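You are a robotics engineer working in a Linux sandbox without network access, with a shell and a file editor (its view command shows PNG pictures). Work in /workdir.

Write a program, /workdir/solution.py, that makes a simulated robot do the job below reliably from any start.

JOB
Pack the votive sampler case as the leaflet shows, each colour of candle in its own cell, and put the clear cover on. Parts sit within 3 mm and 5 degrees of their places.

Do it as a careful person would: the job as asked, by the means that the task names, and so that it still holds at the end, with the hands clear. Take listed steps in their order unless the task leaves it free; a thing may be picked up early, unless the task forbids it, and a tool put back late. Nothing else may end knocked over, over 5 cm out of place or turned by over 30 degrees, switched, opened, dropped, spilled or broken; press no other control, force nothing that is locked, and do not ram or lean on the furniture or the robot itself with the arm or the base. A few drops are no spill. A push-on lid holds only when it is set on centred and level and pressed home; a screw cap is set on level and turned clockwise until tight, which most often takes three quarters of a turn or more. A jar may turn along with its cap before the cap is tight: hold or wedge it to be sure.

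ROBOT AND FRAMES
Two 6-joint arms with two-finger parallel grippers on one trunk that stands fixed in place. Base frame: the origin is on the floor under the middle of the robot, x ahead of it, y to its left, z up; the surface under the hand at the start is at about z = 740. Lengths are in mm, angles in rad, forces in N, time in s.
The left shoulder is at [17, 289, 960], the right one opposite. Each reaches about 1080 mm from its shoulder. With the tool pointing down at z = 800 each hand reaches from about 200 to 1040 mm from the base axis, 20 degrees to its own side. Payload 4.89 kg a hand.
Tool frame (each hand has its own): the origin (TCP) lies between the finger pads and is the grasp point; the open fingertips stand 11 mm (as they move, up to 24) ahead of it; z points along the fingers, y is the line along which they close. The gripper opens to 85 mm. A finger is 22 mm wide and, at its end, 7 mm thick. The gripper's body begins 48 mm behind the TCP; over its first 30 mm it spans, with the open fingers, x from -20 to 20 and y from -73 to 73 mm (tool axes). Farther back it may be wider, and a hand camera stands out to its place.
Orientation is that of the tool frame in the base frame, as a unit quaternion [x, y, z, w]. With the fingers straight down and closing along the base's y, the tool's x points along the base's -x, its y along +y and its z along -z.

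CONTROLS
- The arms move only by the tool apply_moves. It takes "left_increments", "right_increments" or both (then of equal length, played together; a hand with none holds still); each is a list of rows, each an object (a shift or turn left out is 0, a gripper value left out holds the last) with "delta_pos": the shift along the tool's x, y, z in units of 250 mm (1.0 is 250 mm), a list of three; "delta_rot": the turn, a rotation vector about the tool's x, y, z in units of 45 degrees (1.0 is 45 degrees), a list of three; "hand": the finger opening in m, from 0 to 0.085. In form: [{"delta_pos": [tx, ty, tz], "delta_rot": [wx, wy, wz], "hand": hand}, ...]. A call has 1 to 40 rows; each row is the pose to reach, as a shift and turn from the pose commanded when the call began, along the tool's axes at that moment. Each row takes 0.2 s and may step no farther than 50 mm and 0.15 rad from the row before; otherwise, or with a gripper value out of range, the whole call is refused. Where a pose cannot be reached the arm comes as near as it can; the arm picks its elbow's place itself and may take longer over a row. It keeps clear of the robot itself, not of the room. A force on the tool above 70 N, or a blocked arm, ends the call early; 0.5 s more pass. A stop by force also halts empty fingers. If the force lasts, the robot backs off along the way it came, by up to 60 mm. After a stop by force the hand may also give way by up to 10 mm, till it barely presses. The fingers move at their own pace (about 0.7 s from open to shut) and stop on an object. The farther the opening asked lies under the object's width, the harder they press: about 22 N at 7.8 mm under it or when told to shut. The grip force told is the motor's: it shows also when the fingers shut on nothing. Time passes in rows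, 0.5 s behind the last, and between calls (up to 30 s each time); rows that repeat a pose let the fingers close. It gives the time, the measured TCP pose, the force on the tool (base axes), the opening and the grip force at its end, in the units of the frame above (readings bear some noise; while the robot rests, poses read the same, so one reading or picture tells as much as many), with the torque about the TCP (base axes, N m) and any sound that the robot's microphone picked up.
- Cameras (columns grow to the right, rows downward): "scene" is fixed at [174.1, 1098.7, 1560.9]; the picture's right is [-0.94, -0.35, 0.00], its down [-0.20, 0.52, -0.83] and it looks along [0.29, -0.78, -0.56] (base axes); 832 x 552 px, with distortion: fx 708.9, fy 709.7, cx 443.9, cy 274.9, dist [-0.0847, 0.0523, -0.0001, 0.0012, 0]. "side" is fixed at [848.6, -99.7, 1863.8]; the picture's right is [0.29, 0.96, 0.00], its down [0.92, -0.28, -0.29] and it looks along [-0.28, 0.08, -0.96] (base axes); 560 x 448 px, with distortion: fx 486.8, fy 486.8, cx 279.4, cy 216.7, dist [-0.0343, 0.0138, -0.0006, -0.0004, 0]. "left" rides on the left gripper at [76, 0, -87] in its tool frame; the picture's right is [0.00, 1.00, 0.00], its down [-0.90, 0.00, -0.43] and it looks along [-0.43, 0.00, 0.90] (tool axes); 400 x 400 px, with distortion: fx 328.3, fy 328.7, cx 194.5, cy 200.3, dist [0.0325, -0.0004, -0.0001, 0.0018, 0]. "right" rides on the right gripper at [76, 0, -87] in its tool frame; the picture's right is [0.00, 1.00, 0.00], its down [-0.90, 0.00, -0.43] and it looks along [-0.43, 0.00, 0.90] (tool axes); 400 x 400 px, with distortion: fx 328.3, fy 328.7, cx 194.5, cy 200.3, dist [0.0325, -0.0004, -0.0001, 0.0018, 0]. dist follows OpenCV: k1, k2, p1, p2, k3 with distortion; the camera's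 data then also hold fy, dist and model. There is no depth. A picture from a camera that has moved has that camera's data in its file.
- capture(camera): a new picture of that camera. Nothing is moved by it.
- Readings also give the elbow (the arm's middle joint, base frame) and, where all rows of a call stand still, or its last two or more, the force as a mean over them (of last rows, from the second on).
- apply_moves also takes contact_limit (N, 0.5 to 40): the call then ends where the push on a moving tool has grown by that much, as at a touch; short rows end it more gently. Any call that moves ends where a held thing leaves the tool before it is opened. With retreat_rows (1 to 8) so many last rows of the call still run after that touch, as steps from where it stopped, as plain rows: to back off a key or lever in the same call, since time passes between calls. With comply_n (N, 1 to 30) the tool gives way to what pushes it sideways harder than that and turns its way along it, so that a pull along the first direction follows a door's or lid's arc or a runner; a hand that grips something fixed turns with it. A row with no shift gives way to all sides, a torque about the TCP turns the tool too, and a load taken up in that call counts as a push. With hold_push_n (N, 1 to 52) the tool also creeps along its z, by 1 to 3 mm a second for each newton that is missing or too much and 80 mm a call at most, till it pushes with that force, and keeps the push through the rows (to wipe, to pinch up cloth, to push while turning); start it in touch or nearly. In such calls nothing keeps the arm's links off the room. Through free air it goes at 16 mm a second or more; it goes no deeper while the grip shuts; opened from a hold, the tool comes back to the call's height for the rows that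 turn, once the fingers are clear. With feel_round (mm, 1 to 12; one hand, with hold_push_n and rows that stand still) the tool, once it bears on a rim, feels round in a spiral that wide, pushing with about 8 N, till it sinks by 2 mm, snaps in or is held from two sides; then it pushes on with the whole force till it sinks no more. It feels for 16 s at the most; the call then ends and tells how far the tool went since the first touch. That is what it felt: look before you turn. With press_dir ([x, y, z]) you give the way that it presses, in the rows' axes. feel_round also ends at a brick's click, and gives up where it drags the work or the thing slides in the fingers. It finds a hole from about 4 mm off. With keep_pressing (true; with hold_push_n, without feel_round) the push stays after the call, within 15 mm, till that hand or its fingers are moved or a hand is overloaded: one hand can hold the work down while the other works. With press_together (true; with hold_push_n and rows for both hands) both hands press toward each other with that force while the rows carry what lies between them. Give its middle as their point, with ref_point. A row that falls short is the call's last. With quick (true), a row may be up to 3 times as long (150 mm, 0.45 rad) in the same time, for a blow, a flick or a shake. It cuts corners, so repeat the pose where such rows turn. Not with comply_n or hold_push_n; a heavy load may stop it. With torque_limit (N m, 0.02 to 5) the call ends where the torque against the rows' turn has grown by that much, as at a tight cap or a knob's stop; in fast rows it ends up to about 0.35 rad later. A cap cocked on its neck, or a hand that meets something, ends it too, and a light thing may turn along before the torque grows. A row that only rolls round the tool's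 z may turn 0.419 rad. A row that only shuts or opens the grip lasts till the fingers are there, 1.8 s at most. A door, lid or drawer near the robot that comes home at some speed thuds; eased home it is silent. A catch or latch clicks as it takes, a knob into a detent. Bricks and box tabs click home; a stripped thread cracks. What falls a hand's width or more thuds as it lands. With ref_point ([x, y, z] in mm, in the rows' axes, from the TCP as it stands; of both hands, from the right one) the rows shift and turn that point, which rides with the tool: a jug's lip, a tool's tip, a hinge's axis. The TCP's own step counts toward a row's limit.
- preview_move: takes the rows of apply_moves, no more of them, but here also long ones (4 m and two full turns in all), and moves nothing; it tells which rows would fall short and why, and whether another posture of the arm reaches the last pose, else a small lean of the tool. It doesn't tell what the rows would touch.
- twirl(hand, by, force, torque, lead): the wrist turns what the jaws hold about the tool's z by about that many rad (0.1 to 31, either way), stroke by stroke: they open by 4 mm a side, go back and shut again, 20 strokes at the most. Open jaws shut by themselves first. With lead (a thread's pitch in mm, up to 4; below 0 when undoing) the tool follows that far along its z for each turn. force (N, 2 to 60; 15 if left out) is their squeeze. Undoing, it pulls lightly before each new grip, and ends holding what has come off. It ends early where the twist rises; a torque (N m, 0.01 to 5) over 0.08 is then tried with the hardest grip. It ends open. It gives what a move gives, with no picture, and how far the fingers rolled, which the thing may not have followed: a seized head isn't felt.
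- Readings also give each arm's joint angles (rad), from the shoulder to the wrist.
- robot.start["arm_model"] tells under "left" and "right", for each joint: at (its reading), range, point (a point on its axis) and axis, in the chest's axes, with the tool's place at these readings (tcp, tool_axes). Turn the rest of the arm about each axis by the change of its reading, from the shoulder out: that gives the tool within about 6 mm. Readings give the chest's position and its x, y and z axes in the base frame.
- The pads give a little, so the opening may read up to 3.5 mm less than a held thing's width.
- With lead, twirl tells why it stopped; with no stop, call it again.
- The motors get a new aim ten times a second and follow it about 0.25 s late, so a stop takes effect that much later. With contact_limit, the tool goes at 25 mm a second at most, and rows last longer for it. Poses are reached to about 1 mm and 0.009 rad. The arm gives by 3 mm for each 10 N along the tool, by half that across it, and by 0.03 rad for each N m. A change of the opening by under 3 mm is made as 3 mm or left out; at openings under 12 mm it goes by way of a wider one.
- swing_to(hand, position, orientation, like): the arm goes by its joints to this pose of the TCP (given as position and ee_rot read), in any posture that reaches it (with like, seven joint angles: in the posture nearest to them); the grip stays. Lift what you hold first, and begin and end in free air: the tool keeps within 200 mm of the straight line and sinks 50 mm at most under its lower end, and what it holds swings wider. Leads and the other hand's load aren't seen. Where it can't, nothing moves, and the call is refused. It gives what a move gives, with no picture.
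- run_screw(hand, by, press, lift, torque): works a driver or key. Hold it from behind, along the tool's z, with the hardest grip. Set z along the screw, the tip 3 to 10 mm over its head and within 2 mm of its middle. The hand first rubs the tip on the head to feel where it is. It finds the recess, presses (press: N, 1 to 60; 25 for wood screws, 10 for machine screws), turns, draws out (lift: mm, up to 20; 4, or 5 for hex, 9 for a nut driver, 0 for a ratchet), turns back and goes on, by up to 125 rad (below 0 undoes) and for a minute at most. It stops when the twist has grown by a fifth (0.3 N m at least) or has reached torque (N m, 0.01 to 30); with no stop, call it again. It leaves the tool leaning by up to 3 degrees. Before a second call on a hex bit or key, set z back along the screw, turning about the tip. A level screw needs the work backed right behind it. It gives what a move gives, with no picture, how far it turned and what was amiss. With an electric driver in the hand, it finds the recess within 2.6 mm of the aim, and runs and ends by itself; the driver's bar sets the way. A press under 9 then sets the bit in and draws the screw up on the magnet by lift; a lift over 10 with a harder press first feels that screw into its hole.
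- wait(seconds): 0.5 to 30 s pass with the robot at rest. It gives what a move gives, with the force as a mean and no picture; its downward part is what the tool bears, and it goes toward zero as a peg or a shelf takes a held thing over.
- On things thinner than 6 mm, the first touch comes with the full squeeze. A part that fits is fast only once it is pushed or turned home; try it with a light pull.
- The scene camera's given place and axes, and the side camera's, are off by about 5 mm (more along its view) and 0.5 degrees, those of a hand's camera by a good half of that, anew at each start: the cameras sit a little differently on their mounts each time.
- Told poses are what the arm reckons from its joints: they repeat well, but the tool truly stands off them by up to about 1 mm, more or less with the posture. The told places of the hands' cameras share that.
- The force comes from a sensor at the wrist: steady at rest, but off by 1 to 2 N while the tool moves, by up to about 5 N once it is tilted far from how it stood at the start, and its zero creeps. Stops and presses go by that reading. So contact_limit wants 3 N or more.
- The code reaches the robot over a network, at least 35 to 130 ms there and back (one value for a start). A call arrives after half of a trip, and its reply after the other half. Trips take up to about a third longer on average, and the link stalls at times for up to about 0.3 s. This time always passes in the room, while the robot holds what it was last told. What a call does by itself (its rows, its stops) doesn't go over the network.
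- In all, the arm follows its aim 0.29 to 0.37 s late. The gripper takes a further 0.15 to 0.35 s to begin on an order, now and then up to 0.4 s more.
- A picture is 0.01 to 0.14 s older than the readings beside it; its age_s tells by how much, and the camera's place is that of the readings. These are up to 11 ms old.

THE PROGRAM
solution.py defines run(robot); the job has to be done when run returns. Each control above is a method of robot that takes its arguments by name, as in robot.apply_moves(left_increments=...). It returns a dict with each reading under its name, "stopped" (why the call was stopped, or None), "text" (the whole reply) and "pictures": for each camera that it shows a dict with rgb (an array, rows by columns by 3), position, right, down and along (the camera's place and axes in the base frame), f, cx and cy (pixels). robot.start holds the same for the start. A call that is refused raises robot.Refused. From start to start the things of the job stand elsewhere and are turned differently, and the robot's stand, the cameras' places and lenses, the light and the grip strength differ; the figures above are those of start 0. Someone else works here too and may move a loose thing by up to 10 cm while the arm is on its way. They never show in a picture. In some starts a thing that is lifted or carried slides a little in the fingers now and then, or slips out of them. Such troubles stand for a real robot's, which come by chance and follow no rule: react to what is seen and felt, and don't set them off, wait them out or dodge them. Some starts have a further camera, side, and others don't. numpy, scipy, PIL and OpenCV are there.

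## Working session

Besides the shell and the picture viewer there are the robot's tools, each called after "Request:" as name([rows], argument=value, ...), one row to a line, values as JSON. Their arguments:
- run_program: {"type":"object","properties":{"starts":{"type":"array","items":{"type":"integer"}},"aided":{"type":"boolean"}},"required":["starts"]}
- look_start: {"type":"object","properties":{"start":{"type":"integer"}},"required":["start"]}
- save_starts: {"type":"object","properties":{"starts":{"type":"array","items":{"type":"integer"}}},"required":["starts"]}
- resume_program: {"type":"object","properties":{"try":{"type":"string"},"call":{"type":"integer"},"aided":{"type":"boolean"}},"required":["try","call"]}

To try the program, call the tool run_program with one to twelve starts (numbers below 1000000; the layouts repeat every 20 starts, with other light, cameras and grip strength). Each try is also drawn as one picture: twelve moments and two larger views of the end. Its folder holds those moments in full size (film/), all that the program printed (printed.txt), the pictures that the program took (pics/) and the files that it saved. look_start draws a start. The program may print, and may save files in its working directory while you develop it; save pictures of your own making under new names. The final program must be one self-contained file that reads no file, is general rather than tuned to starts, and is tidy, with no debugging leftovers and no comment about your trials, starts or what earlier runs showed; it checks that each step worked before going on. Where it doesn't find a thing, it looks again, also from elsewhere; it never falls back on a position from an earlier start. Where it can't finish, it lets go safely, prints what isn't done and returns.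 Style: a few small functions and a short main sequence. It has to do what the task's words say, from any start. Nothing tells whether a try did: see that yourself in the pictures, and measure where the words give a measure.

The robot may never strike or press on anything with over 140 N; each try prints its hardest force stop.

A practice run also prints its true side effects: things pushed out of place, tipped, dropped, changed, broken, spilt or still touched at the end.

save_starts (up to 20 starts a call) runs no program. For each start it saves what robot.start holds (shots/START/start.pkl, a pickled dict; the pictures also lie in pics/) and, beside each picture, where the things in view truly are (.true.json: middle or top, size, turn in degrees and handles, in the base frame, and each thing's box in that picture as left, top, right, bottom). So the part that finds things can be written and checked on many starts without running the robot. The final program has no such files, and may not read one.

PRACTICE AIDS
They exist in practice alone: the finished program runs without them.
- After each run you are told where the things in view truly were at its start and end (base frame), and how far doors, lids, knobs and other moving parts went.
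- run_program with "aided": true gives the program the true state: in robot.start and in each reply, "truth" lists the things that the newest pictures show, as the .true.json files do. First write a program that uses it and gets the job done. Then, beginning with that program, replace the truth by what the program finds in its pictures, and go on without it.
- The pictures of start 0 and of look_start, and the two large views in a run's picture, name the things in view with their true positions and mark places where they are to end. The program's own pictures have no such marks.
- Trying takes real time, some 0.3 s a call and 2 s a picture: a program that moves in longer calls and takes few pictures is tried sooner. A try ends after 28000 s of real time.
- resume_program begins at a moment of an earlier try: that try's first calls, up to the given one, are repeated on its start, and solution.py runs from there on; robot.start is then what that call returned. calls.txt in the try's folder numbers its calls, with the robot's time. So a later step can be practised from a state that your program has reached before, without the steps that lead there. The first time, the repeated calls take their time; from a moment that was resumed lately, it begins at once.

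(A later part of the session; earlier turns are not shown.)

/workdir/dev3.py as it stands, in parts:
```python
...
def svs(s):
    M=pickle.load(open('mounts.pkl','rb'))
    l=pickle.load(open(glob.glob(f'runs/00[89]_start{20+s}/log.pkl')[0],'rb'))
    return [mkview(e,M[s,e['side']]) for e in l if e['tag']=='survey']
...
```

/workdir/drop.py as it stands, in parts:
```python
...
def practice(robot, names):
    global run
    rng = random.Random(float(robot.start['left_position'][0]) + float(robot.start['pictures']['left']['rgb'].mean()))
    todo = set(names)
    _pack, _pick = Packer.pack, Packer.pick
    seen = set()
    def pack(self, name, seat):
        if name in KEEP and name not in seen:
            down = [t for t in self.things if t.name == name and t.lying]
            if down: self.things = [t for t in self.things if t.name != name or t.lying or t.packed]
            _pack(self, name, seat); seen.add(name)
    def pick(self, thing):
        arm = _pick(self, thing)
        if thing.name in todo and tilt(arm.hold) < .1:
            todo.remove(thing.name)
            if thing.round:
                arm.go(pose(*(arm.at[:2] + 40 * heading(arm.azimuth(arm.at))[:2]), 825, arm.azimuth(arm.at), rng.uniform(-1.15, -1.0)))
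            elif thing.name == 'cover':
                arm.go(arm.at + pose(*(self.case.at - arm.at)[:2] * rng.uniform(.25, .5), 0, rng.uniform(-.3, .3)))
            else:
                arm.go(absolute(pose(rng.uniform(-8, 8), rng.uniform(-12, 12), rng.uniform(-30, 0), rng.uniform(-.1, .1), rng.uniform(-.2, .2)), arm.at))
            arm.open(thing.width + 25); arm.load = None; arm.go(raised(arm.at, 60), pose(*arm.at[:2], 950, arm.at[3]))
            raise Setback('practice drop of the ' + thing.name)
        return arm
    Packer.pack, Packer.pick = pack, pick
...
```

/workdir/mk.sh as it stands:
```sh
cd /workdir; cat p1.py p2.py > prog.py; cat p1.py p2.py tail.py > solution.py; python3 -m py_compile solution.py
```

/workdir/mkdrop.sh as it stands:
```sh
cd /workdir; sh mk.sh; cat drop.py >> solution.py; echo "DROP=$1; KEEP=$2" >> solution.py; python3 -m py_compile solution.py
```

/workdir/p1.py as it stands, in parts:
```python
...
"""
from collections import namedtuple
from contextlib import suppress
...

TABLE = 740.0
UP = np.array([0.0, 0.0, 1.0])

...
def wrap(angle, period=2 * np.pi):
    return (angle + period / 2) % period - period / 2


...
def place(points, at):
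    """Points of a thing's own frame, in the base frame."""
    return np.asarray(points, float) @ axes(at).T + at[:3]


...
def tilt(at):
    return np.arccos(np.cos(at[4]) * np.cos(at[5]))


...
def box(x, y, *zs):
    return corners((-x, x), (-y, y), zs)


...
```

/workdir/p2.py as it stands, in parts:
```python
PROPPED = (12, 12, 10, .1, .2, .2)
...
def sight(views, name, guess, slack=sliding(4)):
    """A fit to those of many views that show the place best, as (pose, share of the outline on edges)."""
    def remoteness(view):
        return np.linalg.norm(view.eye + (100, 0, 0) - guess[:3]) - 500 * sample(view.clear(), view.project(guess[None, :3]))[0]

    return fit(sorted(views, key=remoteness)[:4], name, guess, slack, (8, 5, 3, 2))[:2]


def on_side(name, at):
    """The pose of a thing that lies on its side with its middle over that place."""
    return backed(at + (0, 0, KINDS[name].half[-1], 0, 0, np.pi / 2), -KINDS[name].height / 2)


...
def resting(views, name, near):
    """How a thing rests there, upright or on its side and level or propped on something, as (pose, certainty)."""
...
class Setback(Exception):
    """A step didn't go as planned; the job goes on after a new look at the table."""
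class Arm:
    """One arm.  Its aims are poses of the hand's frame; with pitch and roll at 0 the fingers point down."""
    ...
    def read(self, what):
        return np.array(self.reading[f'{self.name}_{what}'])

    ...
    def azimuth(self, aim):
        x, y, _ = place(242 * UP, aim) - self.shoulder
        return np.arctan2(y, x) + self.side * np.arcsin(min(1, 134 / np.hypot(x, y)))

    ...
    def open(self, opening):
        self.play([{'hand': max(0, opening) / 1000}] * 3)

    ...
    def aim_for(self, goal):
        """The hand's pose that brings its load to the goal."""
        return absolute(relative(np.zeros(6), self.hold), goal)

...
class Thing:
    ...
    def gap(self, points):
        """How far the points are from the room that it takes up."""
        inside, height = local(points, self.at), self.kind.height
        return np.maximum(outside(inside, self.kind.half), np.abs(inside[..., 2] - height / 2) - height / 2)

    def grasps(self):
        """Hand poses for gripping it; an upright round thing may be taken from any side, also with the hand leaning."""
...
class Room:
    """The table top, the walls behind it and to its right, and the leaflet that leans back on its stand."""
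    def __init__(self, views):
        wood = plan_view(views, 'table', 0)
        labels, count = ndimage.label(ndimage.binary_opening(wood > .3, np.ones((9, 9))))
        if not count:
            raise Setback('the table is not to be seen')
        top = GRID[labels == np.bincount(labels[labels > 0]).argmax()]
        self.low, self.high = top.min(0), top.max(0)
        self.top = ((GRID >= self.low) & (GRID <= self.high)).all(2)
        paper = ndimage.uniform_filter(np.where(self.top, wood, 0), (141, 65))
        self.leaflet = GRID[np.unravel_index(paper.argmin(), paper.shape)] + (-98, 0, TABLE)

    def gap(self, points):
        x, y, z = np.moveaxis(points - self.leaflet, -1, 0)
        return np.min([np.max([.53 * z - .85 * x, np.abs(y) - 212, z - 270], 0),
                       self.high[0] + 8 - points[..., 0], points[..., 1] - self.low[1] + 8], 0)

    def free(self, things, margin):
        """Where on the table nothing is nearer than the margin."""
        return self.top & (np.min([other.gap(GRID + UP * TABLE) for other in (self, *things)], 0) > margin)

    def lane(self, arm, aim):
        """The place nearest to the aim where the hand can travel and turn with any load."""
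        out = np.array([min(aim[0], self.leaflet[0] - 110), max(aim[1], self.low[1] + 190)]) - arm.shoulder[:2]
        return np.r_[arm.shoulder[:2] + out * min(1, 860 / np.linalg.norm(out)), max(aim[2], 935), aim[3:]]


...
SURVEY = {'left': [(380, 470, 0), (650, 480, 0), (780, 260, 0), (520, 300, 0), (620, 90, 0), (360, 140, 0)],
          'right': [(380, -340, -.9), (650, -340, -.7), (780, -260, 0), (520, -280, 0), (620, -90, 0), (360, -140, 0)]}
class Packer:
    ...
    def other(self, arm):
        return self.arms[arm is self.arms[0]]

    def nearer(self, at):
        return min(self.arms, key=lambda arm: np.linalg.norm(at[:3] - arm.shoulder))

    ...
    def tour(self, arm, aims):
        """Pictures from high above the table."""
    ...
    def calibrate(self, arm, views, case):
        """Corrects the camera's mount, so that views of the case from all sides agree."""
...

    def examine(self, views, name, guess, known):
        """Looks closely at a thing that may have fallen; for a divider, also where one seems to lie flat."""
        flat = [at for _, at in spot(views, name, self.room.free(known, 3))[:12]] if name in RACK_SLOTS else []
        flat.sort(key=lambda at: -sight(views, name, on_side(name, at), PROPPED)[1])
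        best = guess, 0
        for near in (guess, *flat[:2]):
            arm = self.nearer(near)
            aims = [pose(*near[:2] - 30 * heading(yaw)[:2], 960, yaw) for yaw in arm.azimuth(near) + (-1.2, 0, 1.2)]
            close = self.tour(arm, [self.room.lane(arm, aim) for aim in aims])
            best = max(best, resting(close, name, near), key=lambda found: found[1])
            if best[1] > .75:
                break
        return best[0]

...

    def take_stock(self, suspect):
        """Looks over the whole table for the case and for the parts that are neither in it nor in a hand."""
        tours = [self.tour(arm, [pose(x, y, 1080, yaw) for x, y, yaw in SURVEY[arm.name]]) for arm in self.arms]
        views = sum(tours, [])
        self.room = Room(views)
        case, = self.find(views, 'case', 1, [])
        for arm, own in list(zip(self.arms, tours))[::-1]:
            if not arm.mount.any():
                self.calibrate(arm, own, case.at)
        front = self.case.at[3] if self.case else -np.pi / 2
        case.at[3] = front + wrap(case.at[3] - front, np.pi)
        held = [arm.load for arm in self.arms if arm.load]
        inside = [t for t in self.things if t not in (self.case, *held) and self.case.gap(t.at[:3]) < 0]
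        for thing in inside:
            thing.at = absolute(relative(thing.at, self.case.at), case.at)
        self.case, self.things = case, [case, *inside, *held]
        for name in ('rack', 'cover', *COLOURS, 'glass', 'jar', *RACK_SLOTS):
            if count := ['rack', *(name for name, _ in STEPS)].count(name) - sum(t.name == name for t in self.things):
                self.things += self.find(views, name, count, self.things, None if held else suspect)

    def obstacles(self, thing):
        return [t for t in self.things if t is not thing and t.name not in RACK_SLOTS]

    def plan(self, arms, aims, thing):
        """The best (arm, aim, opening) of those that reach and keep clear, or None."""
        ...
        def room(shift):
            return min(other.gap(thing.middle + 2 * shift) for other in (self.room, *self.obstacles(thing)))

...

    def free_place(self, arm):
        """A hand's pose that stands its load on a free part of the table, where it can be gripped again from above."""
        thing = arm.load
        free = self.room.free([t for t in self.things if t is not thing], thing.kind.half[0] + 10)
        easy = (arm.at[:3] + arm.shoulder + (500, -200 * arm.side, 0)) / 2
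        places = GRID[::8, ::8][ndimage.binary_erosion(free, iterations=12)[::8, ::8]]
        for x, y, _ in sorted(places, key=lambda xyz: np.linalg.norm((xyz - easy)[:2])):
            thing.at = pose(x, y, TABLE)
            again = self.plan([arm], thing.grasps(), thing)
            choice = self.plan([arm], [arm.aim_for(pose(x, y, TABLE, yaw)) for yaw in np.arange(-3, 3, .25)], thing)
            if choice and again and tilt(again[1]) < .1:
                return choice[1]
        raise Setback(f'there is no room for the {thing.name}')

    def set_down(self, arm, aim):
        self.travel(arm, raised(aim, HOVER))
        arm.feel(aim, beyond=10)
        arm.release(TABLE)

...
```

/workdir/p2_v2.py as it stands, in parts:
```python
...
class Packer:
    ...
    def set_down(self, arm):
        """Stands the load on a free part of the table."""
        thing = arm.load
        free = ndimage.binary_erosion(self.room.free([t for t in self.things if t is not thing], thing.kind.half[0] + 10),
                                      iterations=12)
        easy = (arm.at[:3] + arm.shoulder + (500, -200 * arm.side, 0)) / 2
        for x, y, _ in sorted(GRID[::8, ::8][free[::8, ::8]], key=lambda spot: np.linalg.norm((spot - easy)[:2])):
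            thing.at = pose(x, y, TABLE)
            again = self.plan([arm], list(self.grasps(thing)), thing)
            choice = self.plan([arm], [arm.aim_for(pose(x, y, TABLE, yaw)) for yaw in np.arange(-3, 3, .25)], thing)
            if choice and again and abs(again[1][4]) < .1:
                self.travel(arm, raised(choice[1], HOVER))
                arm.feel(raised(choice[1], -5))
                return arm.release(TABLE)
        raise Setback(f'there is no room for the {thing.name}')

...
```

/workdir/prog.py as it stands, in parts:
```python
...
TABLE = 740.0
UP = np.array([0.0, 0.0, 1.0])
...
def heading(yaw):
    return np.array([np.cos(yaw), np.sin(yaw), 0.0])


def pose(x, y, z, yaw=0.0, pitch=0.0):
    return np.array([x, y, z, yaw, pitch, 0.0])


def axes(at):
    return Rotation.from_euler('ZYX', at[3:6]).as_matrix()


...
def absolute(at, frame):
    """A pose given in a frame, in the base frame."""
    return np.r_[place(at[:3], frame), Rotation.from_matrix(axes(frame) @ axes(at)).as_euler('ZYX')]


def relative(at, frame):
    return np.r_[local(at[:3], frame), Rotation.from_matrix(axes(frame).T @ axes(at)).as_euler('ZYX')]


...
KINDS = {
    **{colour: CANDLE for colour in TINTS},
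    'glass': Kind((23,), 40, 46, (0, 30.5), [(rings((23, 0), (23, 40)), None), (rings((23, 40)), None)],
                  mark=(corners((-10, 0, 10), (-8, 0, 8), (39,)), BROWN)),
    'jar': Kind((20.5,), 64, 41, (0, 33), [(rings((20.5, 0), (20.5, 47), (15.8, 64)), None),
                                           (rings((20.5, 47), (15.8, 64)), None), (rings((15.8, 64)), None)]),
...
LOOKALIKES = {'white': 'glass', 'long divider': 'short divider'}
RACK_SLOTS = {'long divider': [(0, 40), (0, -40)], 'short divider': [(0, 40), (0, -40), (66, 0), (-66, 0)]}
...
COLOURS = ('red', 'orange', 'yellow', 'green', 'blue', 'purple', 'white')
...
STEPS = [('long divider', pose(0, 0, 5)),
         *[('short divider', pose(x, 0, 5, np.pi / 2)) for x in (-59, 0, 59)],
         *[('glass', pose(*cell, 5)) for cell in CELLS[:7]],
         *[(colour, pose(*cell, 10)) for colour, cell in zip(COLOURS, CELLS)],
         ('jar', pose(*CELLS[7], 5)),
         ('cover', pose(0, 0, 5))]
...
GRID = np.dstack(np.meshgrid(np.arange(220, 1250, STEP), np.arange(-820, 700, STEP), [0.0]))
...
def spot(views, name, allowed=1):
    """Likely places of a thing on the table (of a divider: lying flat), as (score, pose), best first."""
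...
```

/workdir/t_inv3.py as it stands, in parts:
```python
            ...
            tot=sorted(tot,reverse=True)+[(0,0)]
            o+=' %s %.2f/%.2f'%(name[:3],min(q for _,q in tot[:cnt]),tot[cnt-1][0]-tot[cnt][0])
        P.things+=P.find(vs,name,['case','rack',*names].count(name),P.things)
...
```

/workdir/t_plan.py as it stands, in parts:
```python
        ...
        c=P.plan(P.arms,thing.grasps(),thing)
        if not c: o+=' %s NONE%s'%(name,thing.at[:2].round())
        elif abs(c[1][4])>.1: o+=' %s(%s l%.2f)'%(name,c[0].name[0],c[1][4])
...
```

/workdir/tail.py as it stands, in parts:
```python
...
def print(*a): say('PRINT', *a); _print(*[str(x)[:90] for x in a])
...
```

View /workdir/v/a.png

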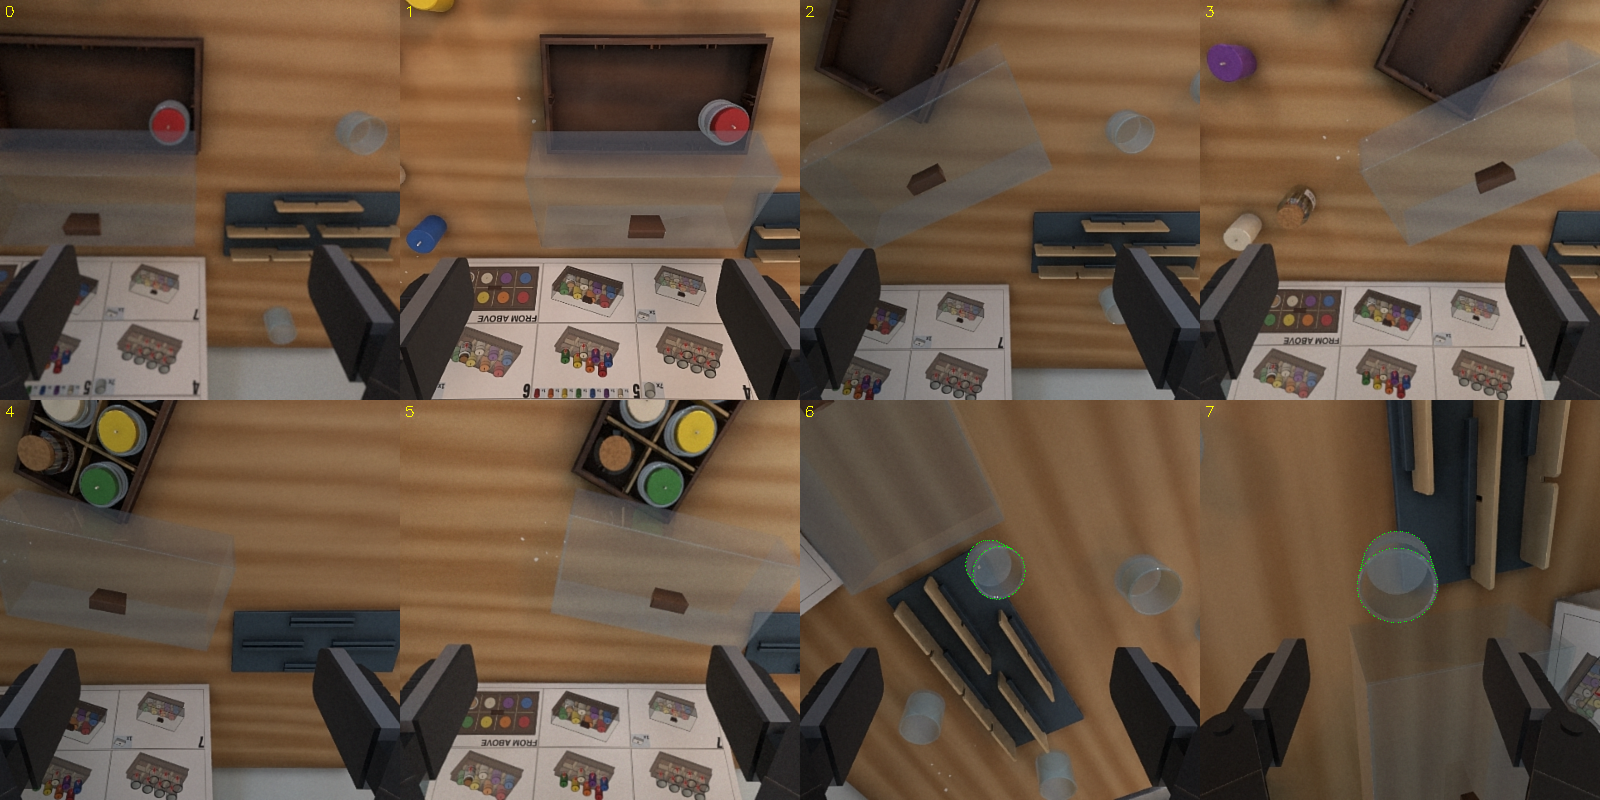

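```bash
cd /workdir && python3 - <<'EOF'
s=open('p2.py').read()
a=s.index('    def examine('); b=s.index('    def take_stock')
s=s[:a]+'''    def examine(self, views, thing, others):
        """Looks closely at a thing that may have fallen, and if need be at other places where it seems to be."""
        name, certainty = thing.name, 0
        others = [t for t in others if t is not thing and t.name != ('case' if name == 'cover' else 'rack')]
        places = [at for _, at in spot(views, name, self.room.free(others, thing.kind.half[-1] / 2))[:12]]
        places.sort(key=lambda at: -sight(views, name, on_side(name, at) if name in RACK_SLOTS else at, PROPPED)[1])
        for near in (thing.at, *places[:2]):
            arm = self.nearer(near)
            aims = [pose(*near[:2] - 30 * heading(yaw)[:2], 930 + thing.kind.height, yaw)
                    for yaw in arm.azimuth(near) + (-1.2, 0, 1.2)]
            close = self.tour(arm, [self.room.lane(arm, aim) for aim in aims])
            thing.at, certainty = max((thing.at, certainty), resting(close, name, near), key=lambda found: found[1])
            if certainty > .72:
                return

    def find(self, views, name, count, known, suspect=None):
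        """The likeliest things of that name, besides those known.  One of the suspect's kind may have fallen."""
        if name in RACK_SLOTS:
            rack, = (thing for thing in known if thing.name == 'rack')
            slots = [absolute(pose(x, y, 6), rack.at) for x, y in RACK_SLOTS[name]]
            guesses = [(0, at) for at in slots if all(thing.gap(at[:3]) > 12 for thing in known if thing is not rack)]
        else:
            guesses = spot(views, name, self.room.free(known, KINDS[name].half[-1] / 2))[:10]
        found = []
        for score, guess in guesses:
            at, share = sight(views, name, guess)
            rival = sight(views, LOOKALIKES[name], guess)[1] if name in LOOKALIKES else 0
            found.append((score + share - rival, share, Thing(name, at)))
        if len(found) < count:
            raise Setback(f'the {name} is not to be seen')
        _, shares, things = zip(*sorted(found, key=lambda f: -f[0])[:count])
        for share, thing in zip(shares, things):
            if name == suspect and share < .7:
                self.examine(views, thing, [*known, *things])
        return things

'''+s[b:]
s=s.replace('''        self.top = ((GRID >= self.low) & (GRID <= self.high)).all(2)
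        paper = ndimage.uniform_filter(np.where(self.top, wood, 0), (141, 65))''','''        self.inland = np.minimum(GRID - self.low, self.high - GRID)[..., :2].min(2)
        paper = ndimage.uniform_filter(np.where(self.inland >= 0, wood, 0), (141, 65))''')
s=s.replace('''        """Where on the table nothing is nearer than the margin."""
        return self.top & (np.min([other.gap(GRID + UP * TABLE) for other in (self, *things)], 0) > margin)''','''        """Where on the table neither its edge nor anything else is nearer than the margin."""
        return np.min([self.inland] + [other.gap(GRID + UP * TABLE) for other in (self, *things)], 0) > margin''')
s=s.replace('''        free = self.room.free([t for t in self.things if t is not thing], thing.kind.half[0] + 10)
''','''        free = self.room.free(self.obstacles(thing), thing.kind.half[0] + 40)
''')
s=s.replace('''        places = GRID[::8, ::8][ndimage.binary_erosion(free, iterations=12)[::8, ::8]]
        for x, y, _ in sorted(places, key''','''        for x, y, _ in sorted(GRID[::8, ::8][free[::8, ::8]], key''')
open('p2.py','w').write(s)
EOF
sh mkdrop.sh "['cover']" "['cover']"; cat > t_inv2.py <<'EOF'
from dev3 import *
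import time,sys
for s in map(int,sys.argv[1:]):
    vs=svs(s); P=Packer(Fake); P.room=Room(vs); names=[n for n,_ in STEPS]; t0=time.time()
    _sight=prog.sight; _spot=prog.spot; o=''
    for name in ('case','rack', 'cover', *COLOURS, 'glass', 'jar', *RACK_SLOTS):
        rec=[]; sc=[]
        def f(views,nm,guess,*a):
            r=_sight(views,nm,guess,*a)
            if nm==name: rec.append([r[1],r[1]])
            else: rec[-1][0]-=r[1]
            return r
        def g(*a):
            r=_spot(*a); sc[:]=[x[0] for x in r]; return r
        prog.sight=f; prog.spot=g
        cnt=['case','rack',*names].count(name)
        new=P.find(vs,name,cnt,P.things)
        prog.sight=_sight; prog.spot=_spot
        tot=sorted([(t+(sc[i] if sc else 0),q) for i,(t,q) in enumerate(rec)],reverse=True)+[(0,0)]
        if name not in COLOURS[:6]: o+=' %s %.2f/%.2f'%(name[:3],min(q for _,q in tot[:cnt]),tot[cnt-1][0]-tot[cnt][0])
        P.things+=new
    P.case=P.things[0]
    for name in names:
        thing=min((t for t in P.things if t.name == name), key=lambda t: P.case.gap(t.at[:3]))
        c=P.plan(P.arms,thing.grasps(),thing)
        if not c: o+=' %s NONE%s'%(name,thing.at[:2].round())
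        elif abs(c[1][4])>.1:
            arm=c[0]; arm.reading={arm.name+'_position':c[1][:3],arm.name+'_ee_rot':Rotation.from_matrix(axes(c[1])@Arm.FLIP).as_quat()}
            arm.load,arm.hold=thing,relative(absolute(pose(0,0,0,relative(c[1],thing.at)[3]),thing.at),c[1])*(1,0,1,0,1,0); old=thing.at
            try: P.free_place(arm); o+=' %s(%s l%.2f %s->%s)'%(name,c[0].name[0],c[1][4],old[:2].round(),thing.at[:2])
            except Setback: o+=' NOROOM'
            arm.load=None
        P.things.remove(thing)
    print(s,o.replace('0.','.'),flush=True)
EOF
OMP_NUM_THREADS=1 python3 t_inv2.py 0 1 2 3 4 5 6 7 8 9 > /tmp/a.txt & OMP_NUM_THREADS=1 python3 t_inv2.py 10 11 12 13 14 15 16 17 18 19 > /tmp/b.txt; wait; cat /tmp/a.txt /tmp/b.txt
```

```text
0  cas .69/1.41 rac .48/.84 cov .87/.69 whi .90/.74 gla .64/.66 jar .88/.68 lon .72/.46 sho .59/.59 glass(l l-.25 [968. 236.]->[652. 236.])
1  cas .78/1.17 rac .53/.92 cov .82/.70 whi .91/.82 gla .70/1.01 jar .76/.46 lon .80/.54 sho .65/.65 jar(r l-.25 [ 838. -456.]->[ 70. -34.])
2  cas .78/1.50 rac .58/1.00 cov .76/.60 whi .89/.75 gla .78/1.20 jar .79/.51 lon .69/.51 sho .73/.73 yellow(r l-.25 [ 68. -449.]->[ 628. -34.])
3  cas .76/1.39 rac .59/.98 cov .81/.67 whi .89/.90 gla .74/1.19 jar .77/.60 lon .69/.50 sho .69/.69 purple(r l-.25 [ 507. -492.]->[ 532. -364.])
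4  cas .71/1.39 rac .49/.83 cov .84/.79 whi .85/.92 gla .67/.92 jar .82/.80 lon .75/.49 sho .63/.63 orange(r l-.25 [ 601. -496.]->[ 628. -388.])
5  cas .77/1.42 rac .47/.80 cov .83/.69 whi .93/.80 gla .73/1.33 jar .73/.50 lon .78/.63 sho .73/.73 red(r l-.45 [ 571. -534.]->[ 532. -364.])
6  cas .63/1.07 rac .60/.87 cov .91/.63 whi .88/.63 gla .74/.97 jar .69/.58 lon .69/.62 sho .72/.72 blue(r l-.25 [ 759. -439.]->[ 652. -34.]) jar(r l-.45 [ 775. -507.]->[ 676. -364.])
7  cas .73/1.14 rac .55/.81 cov .89/.75 whi .92/.66 gla .64/.74 jar .85/.55 lon .78/.51 sho .66/.66 white(r l-.25 [ 698. -44.]->[ 628. -34.])
8  cas .73/1.39 rac .45/.88 cov .78/.64 whi .81/.61 gla .63/1.16 jar .79/.64 lon .73/.39 sho .61/.61
9  cas .81/1.23 rac .55/.82 cov .91/.85 whi .84/.41 gla .70/.79 jar .79/.44 lon .65/.55 sho .71/.71 glass(l l-.25 [96. 216.]->[70. 212.]) green(r l-.25 [ 775. -467.]->[ 676. -34.])
10  cas .74/1.50 rac .56/.92 cov .89/.83 whi .87/.69 gla .69/.67 jar .83/.44 lon .55/.45 sho .74/.74 green(r l-.45 [ 534. -577.]->[ 532. -388.])
11  cas .69/1.40 rac .56/.96 cov .85/.81 whi .93/.88 gla .73/.90 jar .62/.52 lon .79/.50 sho .75/.75 red(r l-.25 [ 533. -603.]->[ 532. -412.])
12  cas .81/1.42 rac .45/.86 cov .70/.58 whi .94/.67 gla .67/1.61 jar .83/.67 lon .85/.48 sho .65/.65
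13  cas .68/1.36 rac .53/.93 cov .77/.71 whi .93/1.07 gla .71/1.23 jar .82/.89 lon .77/.55 sho .71/.71 white(r l-.25 [ 656. -598.]->[ 604. -412.])
14  cas .78/1.27 rac .53/.79 cov .89/.69 whi .90/.54 gla .66/.91 jar .76/.64 lon .64/.59 sho .67/.67 glass(l l-.25 [99. 209.]->[724. 212.]) white(r l-.45 [ 715. -534.]->[ 628. -364.])
15  cas .74/1.39 rac .47/.92 cov .83/.66 whi .96/.94 gla .70/1.06 jar .89/.63 lon .82/.50 sho .78/.78 white(r l-.25 [ 518. -456.]->[ 532. -34.])
16  cas .81/1.49 rac .57/.97 cov .88/.77 whi .85/.48 gla .73/1.14 jar .86/.62 lon .84/.46 sho .70/.70 glass(l l-.25 [982. 283.]->[652. 26.])
17  cas .79/1.37 rac .58/.79 cov .70/.53 whi .79/.42 gla .74/.98 jar .71/.40 lon .65/.47 sho .72/.72 glass(l l-.25 [967. 25.]->[676. 236.]) white(r l-.25 [ 675. -448.]->[ 604. -34.])
18  cas .72/1.26 rac .50/.59 cov .93/.73 whi .89/.32 gla .65/.78 jar .76/.30 lon .61/.58 sho .63/.63 red(r l-.25 [ 812. -489.]->[ 652. -364.]) white(r l-.45 [ 705. -503.]->[ 628. -364.])
19  cas .76/1.25 rac .54/.79 cov .85/.63 whi .90/.73 gla .72/.88 jar .82/.64 lon .82/.63 sho .69/.69 glass(l l-.45 [106.  232.]->[748. 236.]) jar(r l-.25 [ 699. -443.]->[ 628. -34.])
```

Request:
run_program(starts=[40,50], aided=true)

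```text
start 40: the program ran to its end; ended at 1168 s after 739 calls; force stops 0; side effects: none; picture: runs/022_start40/film.png
truly, at the start (base frame, mm): sampler case middle [609.0, -27.0, 757.0], turned -90.0 degrees; long divider middle [828.0, 263.0, 760.0], turned -89.0 degrees; short divider middle [787.0, 329.0, 760.0], turned -89.0 degrees; short divider middle [789.0, 197.0, 760.0], turned -89.0 degrees; short divider middle [748.0, 262.0, 760.0], turned -89.0 degrees; votive glass middle [400.0, -43.0, 760.0], turned 168.0 degrees; votive candle middle [617.0, -440.0, 767.0], turned 19.0 degrees; votive glass middle [592.0, 465.0, 760.0], turned 132.0 degrees; votive candle middle [562.0, -333.0, 767.0], turned 179.0 degrees; votive glass middle [481.0, 119.0, 760.0], turned 47.0 degrees; votive candle middle [503.0, -258.0, 767.0], turned -66.0 degrees; votive glass middle [645.0, 296.0, 760.0], turned -180.0 degrees; votive candle middle [465.0, 3.0, 767.0], turned 169.0 degrees; votive glass middle [492.0, 345.0, 760.0], turned 78.0 degrees; votive candle middle [790.0, -323.0, 767.0], turned -145.0 degrees; votive glass middle [967.0, 237.0, 760.0], turned 30.0 degrees
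truly, at the end (base frame, mm): sampler case middle [608.0, -28.0, 757.0], turned -90.0 degrees; long divider middle [828.0, 263.0, 760.0], turned -89.0 degrees; short divider middle [787.0, 329.0, 760.0], turned -89.0 degrees; short divider middle [789.0, 197.0, 760.0], turned -89.0 degrees; short divider middle [748.0, 261.0, 760.0], turned -89.0 degrees; votive glass middle [400.0, -43.0, 760.0], turned 168.0 degrees; votive candle middle [617.0, -440.0, 767.0], turned 19.0 degrees; votive glass middle [592.0, 465.0, 760.0], turned 132.0 degrees; votive candle middle [562.0, -333.0, 767.0], turned 179.0 degrees; votive glass middle [481.0, 119.0, 760.0], turned 47.0 degrees; votive candle middle [503.0, -258.0, 767.0], turned -66.0 degrees; votive glass middle [645.0, 296.0, 760.0], turned -180.0 degrees; votive candle middle [465.0, 3.0, 767.0], turned 169.0 degrees; votive glass middle [492.0, 345.0, 760.0], turned 78.0 degrees; votive candle middle [790.0, -323.0, 767.0], turned -145.0 degrees; votive glass middle [967.0, 237.0, 760.0], turned 30.0 degrees
Setback: practice drop of the cover
Setback: there is no room for the cover
Setback: the rack is not to be seen
Setback: the rack is not to be seen
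Setback: the rack is not to be seen
Setback: the rack is not to be seen
Setback: the rack is not to be seen
Setback: the rack is not to be seen
Setback: the rack is not to be seen
Setback: the rack is not to be seen
Setback: the rack is not to be seen
Setback: the rack is not to be seen
Setback: the rack is not to be seen
Setback: the cover is not where it was
Setback: there is no room for the cover
Setback: the fingers met something over the cover
Not packed: cover

start 50: the program ran to its end; ended at 962 s after 650 calls; force stops 1, the hardest at 80 N; side effects: none; picture: runs/022_start50/film.png
truly, at the start (base frame, mm): sampler case middle [494.0, 2.0, 757.0], turned 152.0 degrees; long divider middle [859.0, 270.0, 760.0], turned -90.0 degrees; short divider middle [819.0, 336.0, 760.0], turned -90.0 degrees; short divider middle [819.0, 204.0, 760.0], turned -90.0 degrees; short divider middle [779.0, 270.0, 760.0], turned -90.0 degrees; votive glass middle [920.0, 280.0, 760.0], turned 173.0 degrees; votive candle middle [449.0, -431.0, 767.0], turned 4.0 degrees; votive glass middle [645.0, 254.0, 760.0], turned 11.0 degrees; votive candle middle [661.0, -368.0, 767.0], turned 44.0 degrees; votive glass middle [680.0, 426.0, 760.0], turned -48.0 degrees; votive candle middle [524.0, -422.0, 767.0], turned 128.0 degrees; votive glass middle [672.0, 178.0, 760.0], turned -163.0 degrees; votive candle middle [535.0, -577.0, 767.0], turned -60.0 degrees; votive glass middle [506.0, 395.0, 760.0], turned -109.0 degrees; votive candle middle [490.0, -159.0, 767.0], turned -174.0 degrees; votive glass middle [594.0, 347.0, 760.0], turned -104.0 degrees
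truly, at the end (base frame, mm): sampler case middle [494.0, 2.0, 757.0], turned 152.0 degrees; long divider middle [859.0, 270.0, 760.0], turned -90.0 degrees; short divider middle [819.0, 336.0, 760.0], turned -90.0 degrees; short divider middle [819.0, 204.0, 760.0], turned -90.0 degrees; short divider middle [779.0, 270.0, 760.0], turned -90.0 degrees; votive glass middle [920.0, 280.0, 760.0], turned 173.0 degrees; votive candle middle [449.0, -431.0, 767.0], turned 4.0 degrees; votive glass middle [645.0, 254.0, 760.0], turned 11.0 degrees; votive candle middle [661.0, -368.0, 767.0], turned 44.0 degrees; votive glass middle [680.0, 426.0, 760.0], turned -48.0 degrees; votive candle middle [524.0, -422.0, 767.0], turned 128.0 degrees; votive glass middle [672.0, 178.0, 760.0], turned -163.0 degrees; votive candle middle [535.0, -577.0, 767.0], turned -60.0 degrees; votive glass middle [506.0, 395.0, 760.0], turned -109.0 degrees; votive candle middle [490.0, -159.0, 767.0], turned -174.0 degrees; votive glass middle [594.0, 347.0, 760.0], turned -104.0 degrees
Setback: practice drop of the cover
Setback: there is no room for the cover
Setback: the case is not to be seen
Setback: the case is not to be seen
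Setback: the case is not to be seen
Setback: the case is not to be seen
Setback: the right arm stopped in row 12 (left hand): the force on the tool passed its limit at 80 
Setback: there is no room for the cover
Setback: there is no room for the cover
Setback: the case is not to be seen
Setback: the case is not to be seen
Setback: the case is not to be seen
Setback: the case is not to be seen
Setback: the case is not to be seen
Setback: the case is not to be seen
Setback: the case is not to be seen
Not packed: cover
```

```bash
cd /workdir && for r in 022_start40 022_start50; do echo == $r; sed -n '/practice drop/,$p' runs/$r/trace.txt | sed 's/the commanded pose is now the measured one//' | grep -v "not to be seen" | cut -c1-230 | head -24; done
```

```text
== 022_start40
 144 c80  PRINT Setback: practice drop of the cover
 222 c130    resting? #36 cover (739.5 -26.8 740.0 | 95.3 0.0 0.0) -> (713.5 -23.9 756.0 | 95.6 1.2 11.0) 0.73 
 222 c130 stock case[587. -28.] cover(713.5 -23.9 756.0 | 95.6 1.2 11.0)
 242 c136    #37 cover (713.9 -24.8 756.0 | -83.8 -1.2 -11.0) q0.92 d[0.9 0.4 0.1 0.6 0. ]
 245 c139    #38 cover (713.9 -24.7 756.0 | -83.9 -1.2 -11.0) q0.97 d[-0.1  0.   0.  -0.2  0. ]
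 249 c141    feel -0.1  F[-0.3 -0.3  0.8]
 252 c143 picked cover left (732.3 -21.0 927.7 | -83.7 -1.0 -11.1) 13.7
 252 c143 PRINT Setback: there is no room for the cover
 890 c585 stock case[608. -28.] cover(713.9 -24.7 756.0 | -83.9 -1.2 -11.0)
 913 c590    feel 38.9 touch F[ 0.   0.5 -2.1]
 917 c592 set down (844.9 283.9 952.7 | 0.1 0.3 0.1)
 920 c595    #183 cover (856.5 283.4 740.0 | 0.2 0.0 0.0) q0.53 d[11.4 -1.1  0.   0.1  0. ]
 922 c597    #184 cover (857.4 284.2 740.0 | 0.5 0.0 0.0) q0.45 d[1.  0.8 0.  0.3 0. ]
 922 c597 PRINT Setback: the cover is not where it was
1001 c647    resting? #199 cover (870.2 283.0 740.0 | 168.4 0.0 0.0) -> (852.5 276.4 776.3 | 180.5 6.2 3.8) 0.66 
1014 c654    resting? #202 cover (874.0 284.0 740.0 | 171.9 0.0 0.0) -> (853.6 279.2 776.6 | 180.4 7.1 1.9) 0.67 
1033 c665    resting? #205 cover (499.0 -4.0 740.0 | 82.5 0.0 0.0) -> (495.4 7.8 775.0 | 85.9 -6.6 0.6) 0.23 
1033 c665 stock case[607. -28.] cover(853.6 279.2 776.6 | 180.4 7.1 1.9)
1053 c671    #206 cover (853.2 279.2 776.6 | 0.4 -7.1 -1.9) q0.96 d[-0.4  0.   0.1  0.   0. ]
1054 c673    #207 cover (853.6 279.1 776.6 | 0.7 -7.1 -1.9) q0.91 d[ 0.4 -0.  -0.1  0.3  0. ]
1060 c676    feel 0.4  F[0.1 0.3 0.8]
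1064 c678 picked cover left (841.4 282.8 949.8 | 0.6 -7.1 -2.0) 13.7
1064 c678 PRINT Setback: there is no room for the cover
1121 c718 stock case[608. -28.] cover(853.6 279.1 776.6 | 0.7 -7.1 -1.9)
== 022_start50
 132 c78  PRINT Setback: practice drop of the cover
 199 c125    resting? #36 cover (701.8 -2.8 740.0 | 85.9 0.0 0.0) -> (678.7 -9.7 755.3 | 84.7 3.1 10.0) 0.71 
 214 c134    resting? #39 cover (700.0 -7.0 740.0 | 85.9 0.0 0.0) -> (678.8 -7.3 755.6 | 85.4 1.5 10.0) 0.69 
 227 c142    resting? #42 cover (481.0 -97.0 740.0 | 151.3 0.0 0.0) -> (480.3 -88.3 740.0 | 166.8 0.0 0.0) 0.34 
 227 c142 stock case[494.   2.] cover(678.7 -9.7 755.3 | 84.7 3.1 10.0)
 239 c146    #43 cover (678.8 -10.0 755.3 | 85.8 3.1 10.0) q0.84 d[-0.4 -0.1 -0.   1.2  0. ]
 241 c148    #44 cover (678.6 -9.6 755.3 | 86.1 3.1 10.0) q0.83 d[ 0.4  0.2 -0.   0.2  0. ]
 246 c151    feel 0.0  F[ 0.  -0.9  0. ]
 249 c153 picked cover right (696.0 -5.5 927.8 | 86.2 3.0 9.7) 13.7
 249 c153 PRINT Setback: there is no room for the cover
 457 c302 !! STOP ['back_off'] stopped in row 12 (left hand): the force on the tool passed its limit at 80 N (the readings are from after the stop) (hand on the other arm);  [] (363.1 261.5 1078.3 | 1.0 -0.1 3.9) 13.7
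 457 c302 PRINT Setback: the right arm stopped in row 12 (left hand): the force on the tool passed its limit at 80 N (the readings are from after the stop) (hand on the other arm); 
 508 c341 stock case[494.   2.] cover(678.6 -9.6 755.3 | 86.1 3.1 10.0)
 508 c341 PRINT Setback: there is no room for the cover
 565 c380 stock case[494.   2.] cover(678.6 -9.6 755.3 | 86.1 3.1 10.0)
 565 c380 PRINT Setback: there is no room for the cover
 951 c645    feel 18.5 touch F[ 0.6 -0.1 -2.7]
 954 c647 set down (695.9 -6.1 946.5 | 86.0 3.2 10.2)
 962 c650 PRINT Not packed: cover
 962 c650 END cpu 49
```

```bash
cd /workdir && python3 - <<'EOF'
s=open('p2.py').read()
a=s.index('    def take_stock'); b=s.index('    def obstacles')
s=s[:a]+'''    def take_stock(self, suspect):
        """Looks over the whole table for the case and, if the hands are empty, for the parts that are not in it."""
        held = [arm.load.name for arm in self.arms if arm.load]
        arms = [arm for arm in self.arms if not (arm.load and arm.load.name == 'cover')]
        tours = {arm: self.tour(arm, [pose(x, y, 1080, yaw) for x, y, yaw in SURVEY[arm.name]]) for arm in arms}
        views = sum(tours.values(), [])
        if not self.case:
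            self.room = Room(views)
        case, = self.find(views, 'case', 1, [])
        for arm in arms[::-1]:
            if not arm.mount.any():
                self.calibrate(arm, tours[arm], case.at)
        front = self.case.at[3] if self.case else -np.pi / 2
        case.at[3] = front + wrap(case.at[3] - front, np.pi)
        inside = [t for t in self.things[1:] if self.case.gap(t.at[:3]) < 0 and (t.packed or t.name != 'cover')]
        for thing in inside:
            thing.at = absolute(relative(thing.at, self.case.at), case.at)
        self.case, self.things = case, [case, *(self.things[1:] if held else inside)]
        for name in ('rack', 'cover', *COLOURS, 'glass', 'jar', *RACK_SLOTS):
            if count := ['rack', *(name for name, _ in STEPS)].count(name) - sum(t.name == name for t in self.things):
                self.things += self.find(views, name, count, self.things, suspect)

'''+s[b:]
a=s.index('    def free(self'); b=s.index('    def lane(')
s=s[:a]+'''    def clearance(self, things, points=GRID + UP * TABLE):
        """How far places on the table are from its edge and from everything on it."""
        inland = np.minimum(points - self.low, self.high - points)[..., :2].min(-1)
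        return np.min([inland] + [other.gap(points) for other in (self, *things)], 0)

'''+s[b:]
s=s.replace('''        self.inland = np.minimum(GRID - self.low, self.high - GRID)[..., :2].min(2)
        paper = ndimage.uniform_filter(np.where(self.inland >= 0, wood, 0), (141, 65))''','''        paper = ndimage.uniform_filter(wood * ((GRID >= self.low) & (GRID <= self.high)).all(2), (141, 65))''')
s=s.replace("self.room.free(others, thing.kind.half[-1] / 2))","self.room.clearance(others) > thing.kind.half[-1] / 2)")
s=s.replace("self.room.free(known, KINDS[name].half[-1] / 2))","self.room.clearance(known) > KINDS[name].half[-1] / 2)")
a=s.index('    def free_place'); b=s.index('    def set_down')
s=s[:a]+'''    def free_place(self, arm):
        """A hand's pose that stands its load on a free part of the table, where it can be gripped again from above."""
        thing, half, others = arm.load, arm.load.kind.half, self.obstacles(arm.load)
        spine, margin = box(half[0] - half[-1], 0, 0), half[-1] + 38
        places, easy = GRID[::8, ::8] + UP * TABLE, (arm.at[:3] + arm.shoulder + (500, -200 * arm.side, 0)) / 2
        for xyz in sorted(places[self.room.clearance(others, places) > margin], key=lambda xyz: np.linalg.norm(xyz - easy)):
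            goals = [pose(*xyz, yaw) for yaw in np.arange(-3, 3, .25)]
            aims = [arm.aim_for(goal) for goal in goals if self.room.clearance(others, place(spine, goal)).min() > margin]
            thing.at = pose(*xyz)
            choice, again = self.plan([arm], aims, thing), self.plan([arm], thing.grasps(), thing)
            if choice and again and tilt(again[1]) < .1:
                return choice[1]
        raise Setback(f'there is no room for the {thing.name}')

'''+s[b:]
open('p2.py','w').write(s)
s=open('p1.py').read()
s=s.replace("from collections import namedtuple","import warnings\nfrom collections import namedtuple")
s=s.replace("TABLE = 740.0\n","warnings.filterwarnings('ignore', 'Gimbal lock')\n\nTABLE = 740.0\n")
open('p1.py','w').write(s)
EOF
grep -n "\.free(" p2.py; sh mkdrop.sh "['cover']" "['cover']"; sed -n '/def give_up/,$p' p2.py
```

```text
    def give_up(self):
        """Puts back what is still held."""
        self.back_off()
        for arm in self.arms:
            if arm.load:
                self.set_down(arm, arm.aim_for(arm.load.at))
        self.back_off()


def run(robot):
    packer, steps = Packer(robot), list(STEPS)
    for attempt in range(16):
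        try:
            packer.back_off()
            if not steps:
                return print('The case is packed and covered.')
            packer.take_stock(suspect=attempt and steps[0][0])
            while steps:
                packer.pack(*steps[0])
                steps.pop(0)
        except (Setback, robot.Refused) as setback:
            print('Setback:', setback)
    with suppress(Setback, robot.Refused):
        packer.give_up()
    print('Not packed:', ', '.join(name for name, _ in steps) or 'nothing')
```

Request:
run_program(starts=[40,50], aided=true)

```text
start 40: the program ran to its end; ended at 2085 s after 1186 calls; force stops 0; side effects: none; picture: runs/023_start40/film.png
truly, at the start (base frame, mm): sampler case middle [609.0, -27.0, 757.0], turned -90.0 degrees; long divider middle [828.0, 263.0, 760.0], turned -89.0 degrees; short divider middle [787.0, 329.0, 760.0], turned -89.0 degrees; short divider middle [789.0, 197.0, 760.0], turned -89.0 degrees; short divider middle [748.0, 262.0, 760.0], turned -89.0 degrees; votive glass middle [400.0, -43.0, 760.0], turned 168.0 degrees; votive candle middle [617.0, -440.0, 767.0], turned 19.0 degrees; votive glass middle [592.0, 465.0, 760.0], turned 132.0 degrees; votive candle middle [562.0, -333.0, 767.0], turned 179.0 degrees; votive glass middle [481.0, 119.0, 760.0], turned 47.0 degrees; votive candle middle [503.0, -258.0, 767.0], turned -66.0 degrees; votive glass middle [645.0, 296.0, 760.0], turned -180.0 degrees; votive candle middle [465.0, 3.0, 767.0], turned 169.0 degrees; votive glass middle [492.0, 345.0, 760.0], turned 78.0 degrees; votive candle middle [790.0, -323.0, 767.0], turned -145.0 degrees; votive glass middle [967.0, 237.0, 760.0], turned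 30.0 degrees
truly, at the end (base frame, mm): sampler case middle [607.0, -27.0, 757.0], turned -90.0 degrees; long divider middle [828.0, 263.0, 760.0], turned -89.0 degrees; short divider middle [787.0, 329.0, 760.0], turned -89.0 degrees; short divider middle [789.0, 197.0, 760.0], turned -89.0 degrees; short divider middle [748.0, 262.0, 760.0], turned -89.0 degrees; votive glass middle [400.0, -43.0, 760.0], turned 168.0 degrees; votive candle middle [617.0, -440.0, 767.0], turned 19.0 degrees; votive glass middle [592.0, 465.0, 760.0], turned 132.0 degrees; votive candle middle [562.0, -333.0, 767.0], turned 179.0 degrees; votive glass middle [481.0, 119.0, 760.0], turned 47.0 degrees; votive candle middle [503.0, -258.0, 767.0], turned -66.0 degrees; votive glass middle [645.0, 296.0, 760.0], turned -180.0 degrees; votive candle middle [465.0, 3.0, 767.0], turned 169.0 degrees; votive glass middle [492.0, 345.0, 760.0], turned 78.0 degrees; votive candle middle [790.0, -323.0, 767.0], turned -145.0 degrees; votive glass middle [967.0, 237.0, 760.0], turned 30.0 degrees
Setback: practice drop of the cover
Setback: the cover is not where it was
Setback: the cover is not where it was
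Setback: the cover is not where it was
Setback: the cover is not where it was
Setback: the fingers missed the cover
Setback: the cover is not where it was
Setback: the cover is not where it was
Setback: the cover is not where it was
Setback: the cover is not where it was
Setback: the cover is not where it was
Setback: the cover is not where it was
Setback: the cover is not where it was
Setback: the cover is not where it was
Setback: the cover is not where it was
Setback: the cover is not where it was
Not packed: cover

start 50: the program ran to its end; ended at 368 s after 228 calls; force stops 0; side effects: none; picture: runs/023_start50/film.png
truly, at the start (base frame, mm): sampler case middle [494.0, 2.0, 757.0], turned 152.0 degrees; long divider middle [859.0, 270.0, 760.0], turned -90.0 degrees; short divider middle [819.0, 336.0, 760.0], turned -90.0 degrees; short divider middle [819.0, 204.0, 760.0], turned -90.0 degrees; short divider middle [779.0, 270.0, 760.0], turned -90.0 degrees; votive glass middle [920.0, 280.0, 760.0], turned 173.0 degrees; votive candle middle [449.0, -431.0, 767.0], turned 4.0 degrees; votive glass middle [645.0, 254.0, 760.0], turned 11.0 degrees; votive candle middle [661.0, -368.0, 767.0], turned 44.0 degrees; votive glass middle [680.0, 426.0, 760.0], turned -48.0 degrees; votive candle middle [524.0, -422.0, 767.0], turned 128.0 degrees; votive glass middle [672.0, 178.0, 760.0], turned -163.0 degrees; votive candle middle [535.0, -577.0, 767.0], turned -60.0 degrees; votive glass middle [506.0, 395.0, 760.0], turned -109.0 degrees; votive candle middle [490.0, -159.0, 767.0], turned -174.0 degrees; votive glass middle [594.0, 347.0, 760.0], turned -104.0 degrees
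truly, at the end (base frame, mm): sampler case middle [494.0, 2.0, 757.0], turned 152.0 degrees; long divider middle [859.0, 270.0, 760.0], turned -90.0 degrees; short divider middle [819.0, 336.0, 760.0], turned -90.0 degrees; short divider middle [819.0, 204.0, 760.0], turned -90.0 degrees; short divider middle [779.0, 270.0, 760.0], turned -90.0 degrees; votive glass middle [920.0, 280.0, 760.0], turned 173.0 degrees; votive candle middle [449.0, -431.0, 767.0], turned 4.0 degrees; votive glass middle [645.0, 254.0, 760.0], turned 11.0 degrees; votive candle middle [661.0, -368.0, 767.0], turned 44.0 degrees; votive glass middle [680.0, 426.0, 760.0], turned -48.0 degrees; votive candle middle [524.0, -422.0, 767.0], turned 128.0 degrees; votive glass middle [672.0, 178.0, 760.0], turned -163.0 degrees; votive candle middle [535.0, -577.0, 767.0], turned -60.0 degrees; votive glass middle [506.0, 395.0, 760.0], turned -109.0 degrees; votive candle middle [490.0, -159.0, 767.0], turned -174.0 degrees; votive glass middle [594.0, 347.0, 760.0], turned -104.0 degrees
Setback: the cover is not where it was
Setback: practice drop of the cover
The case is packed and covered.
```

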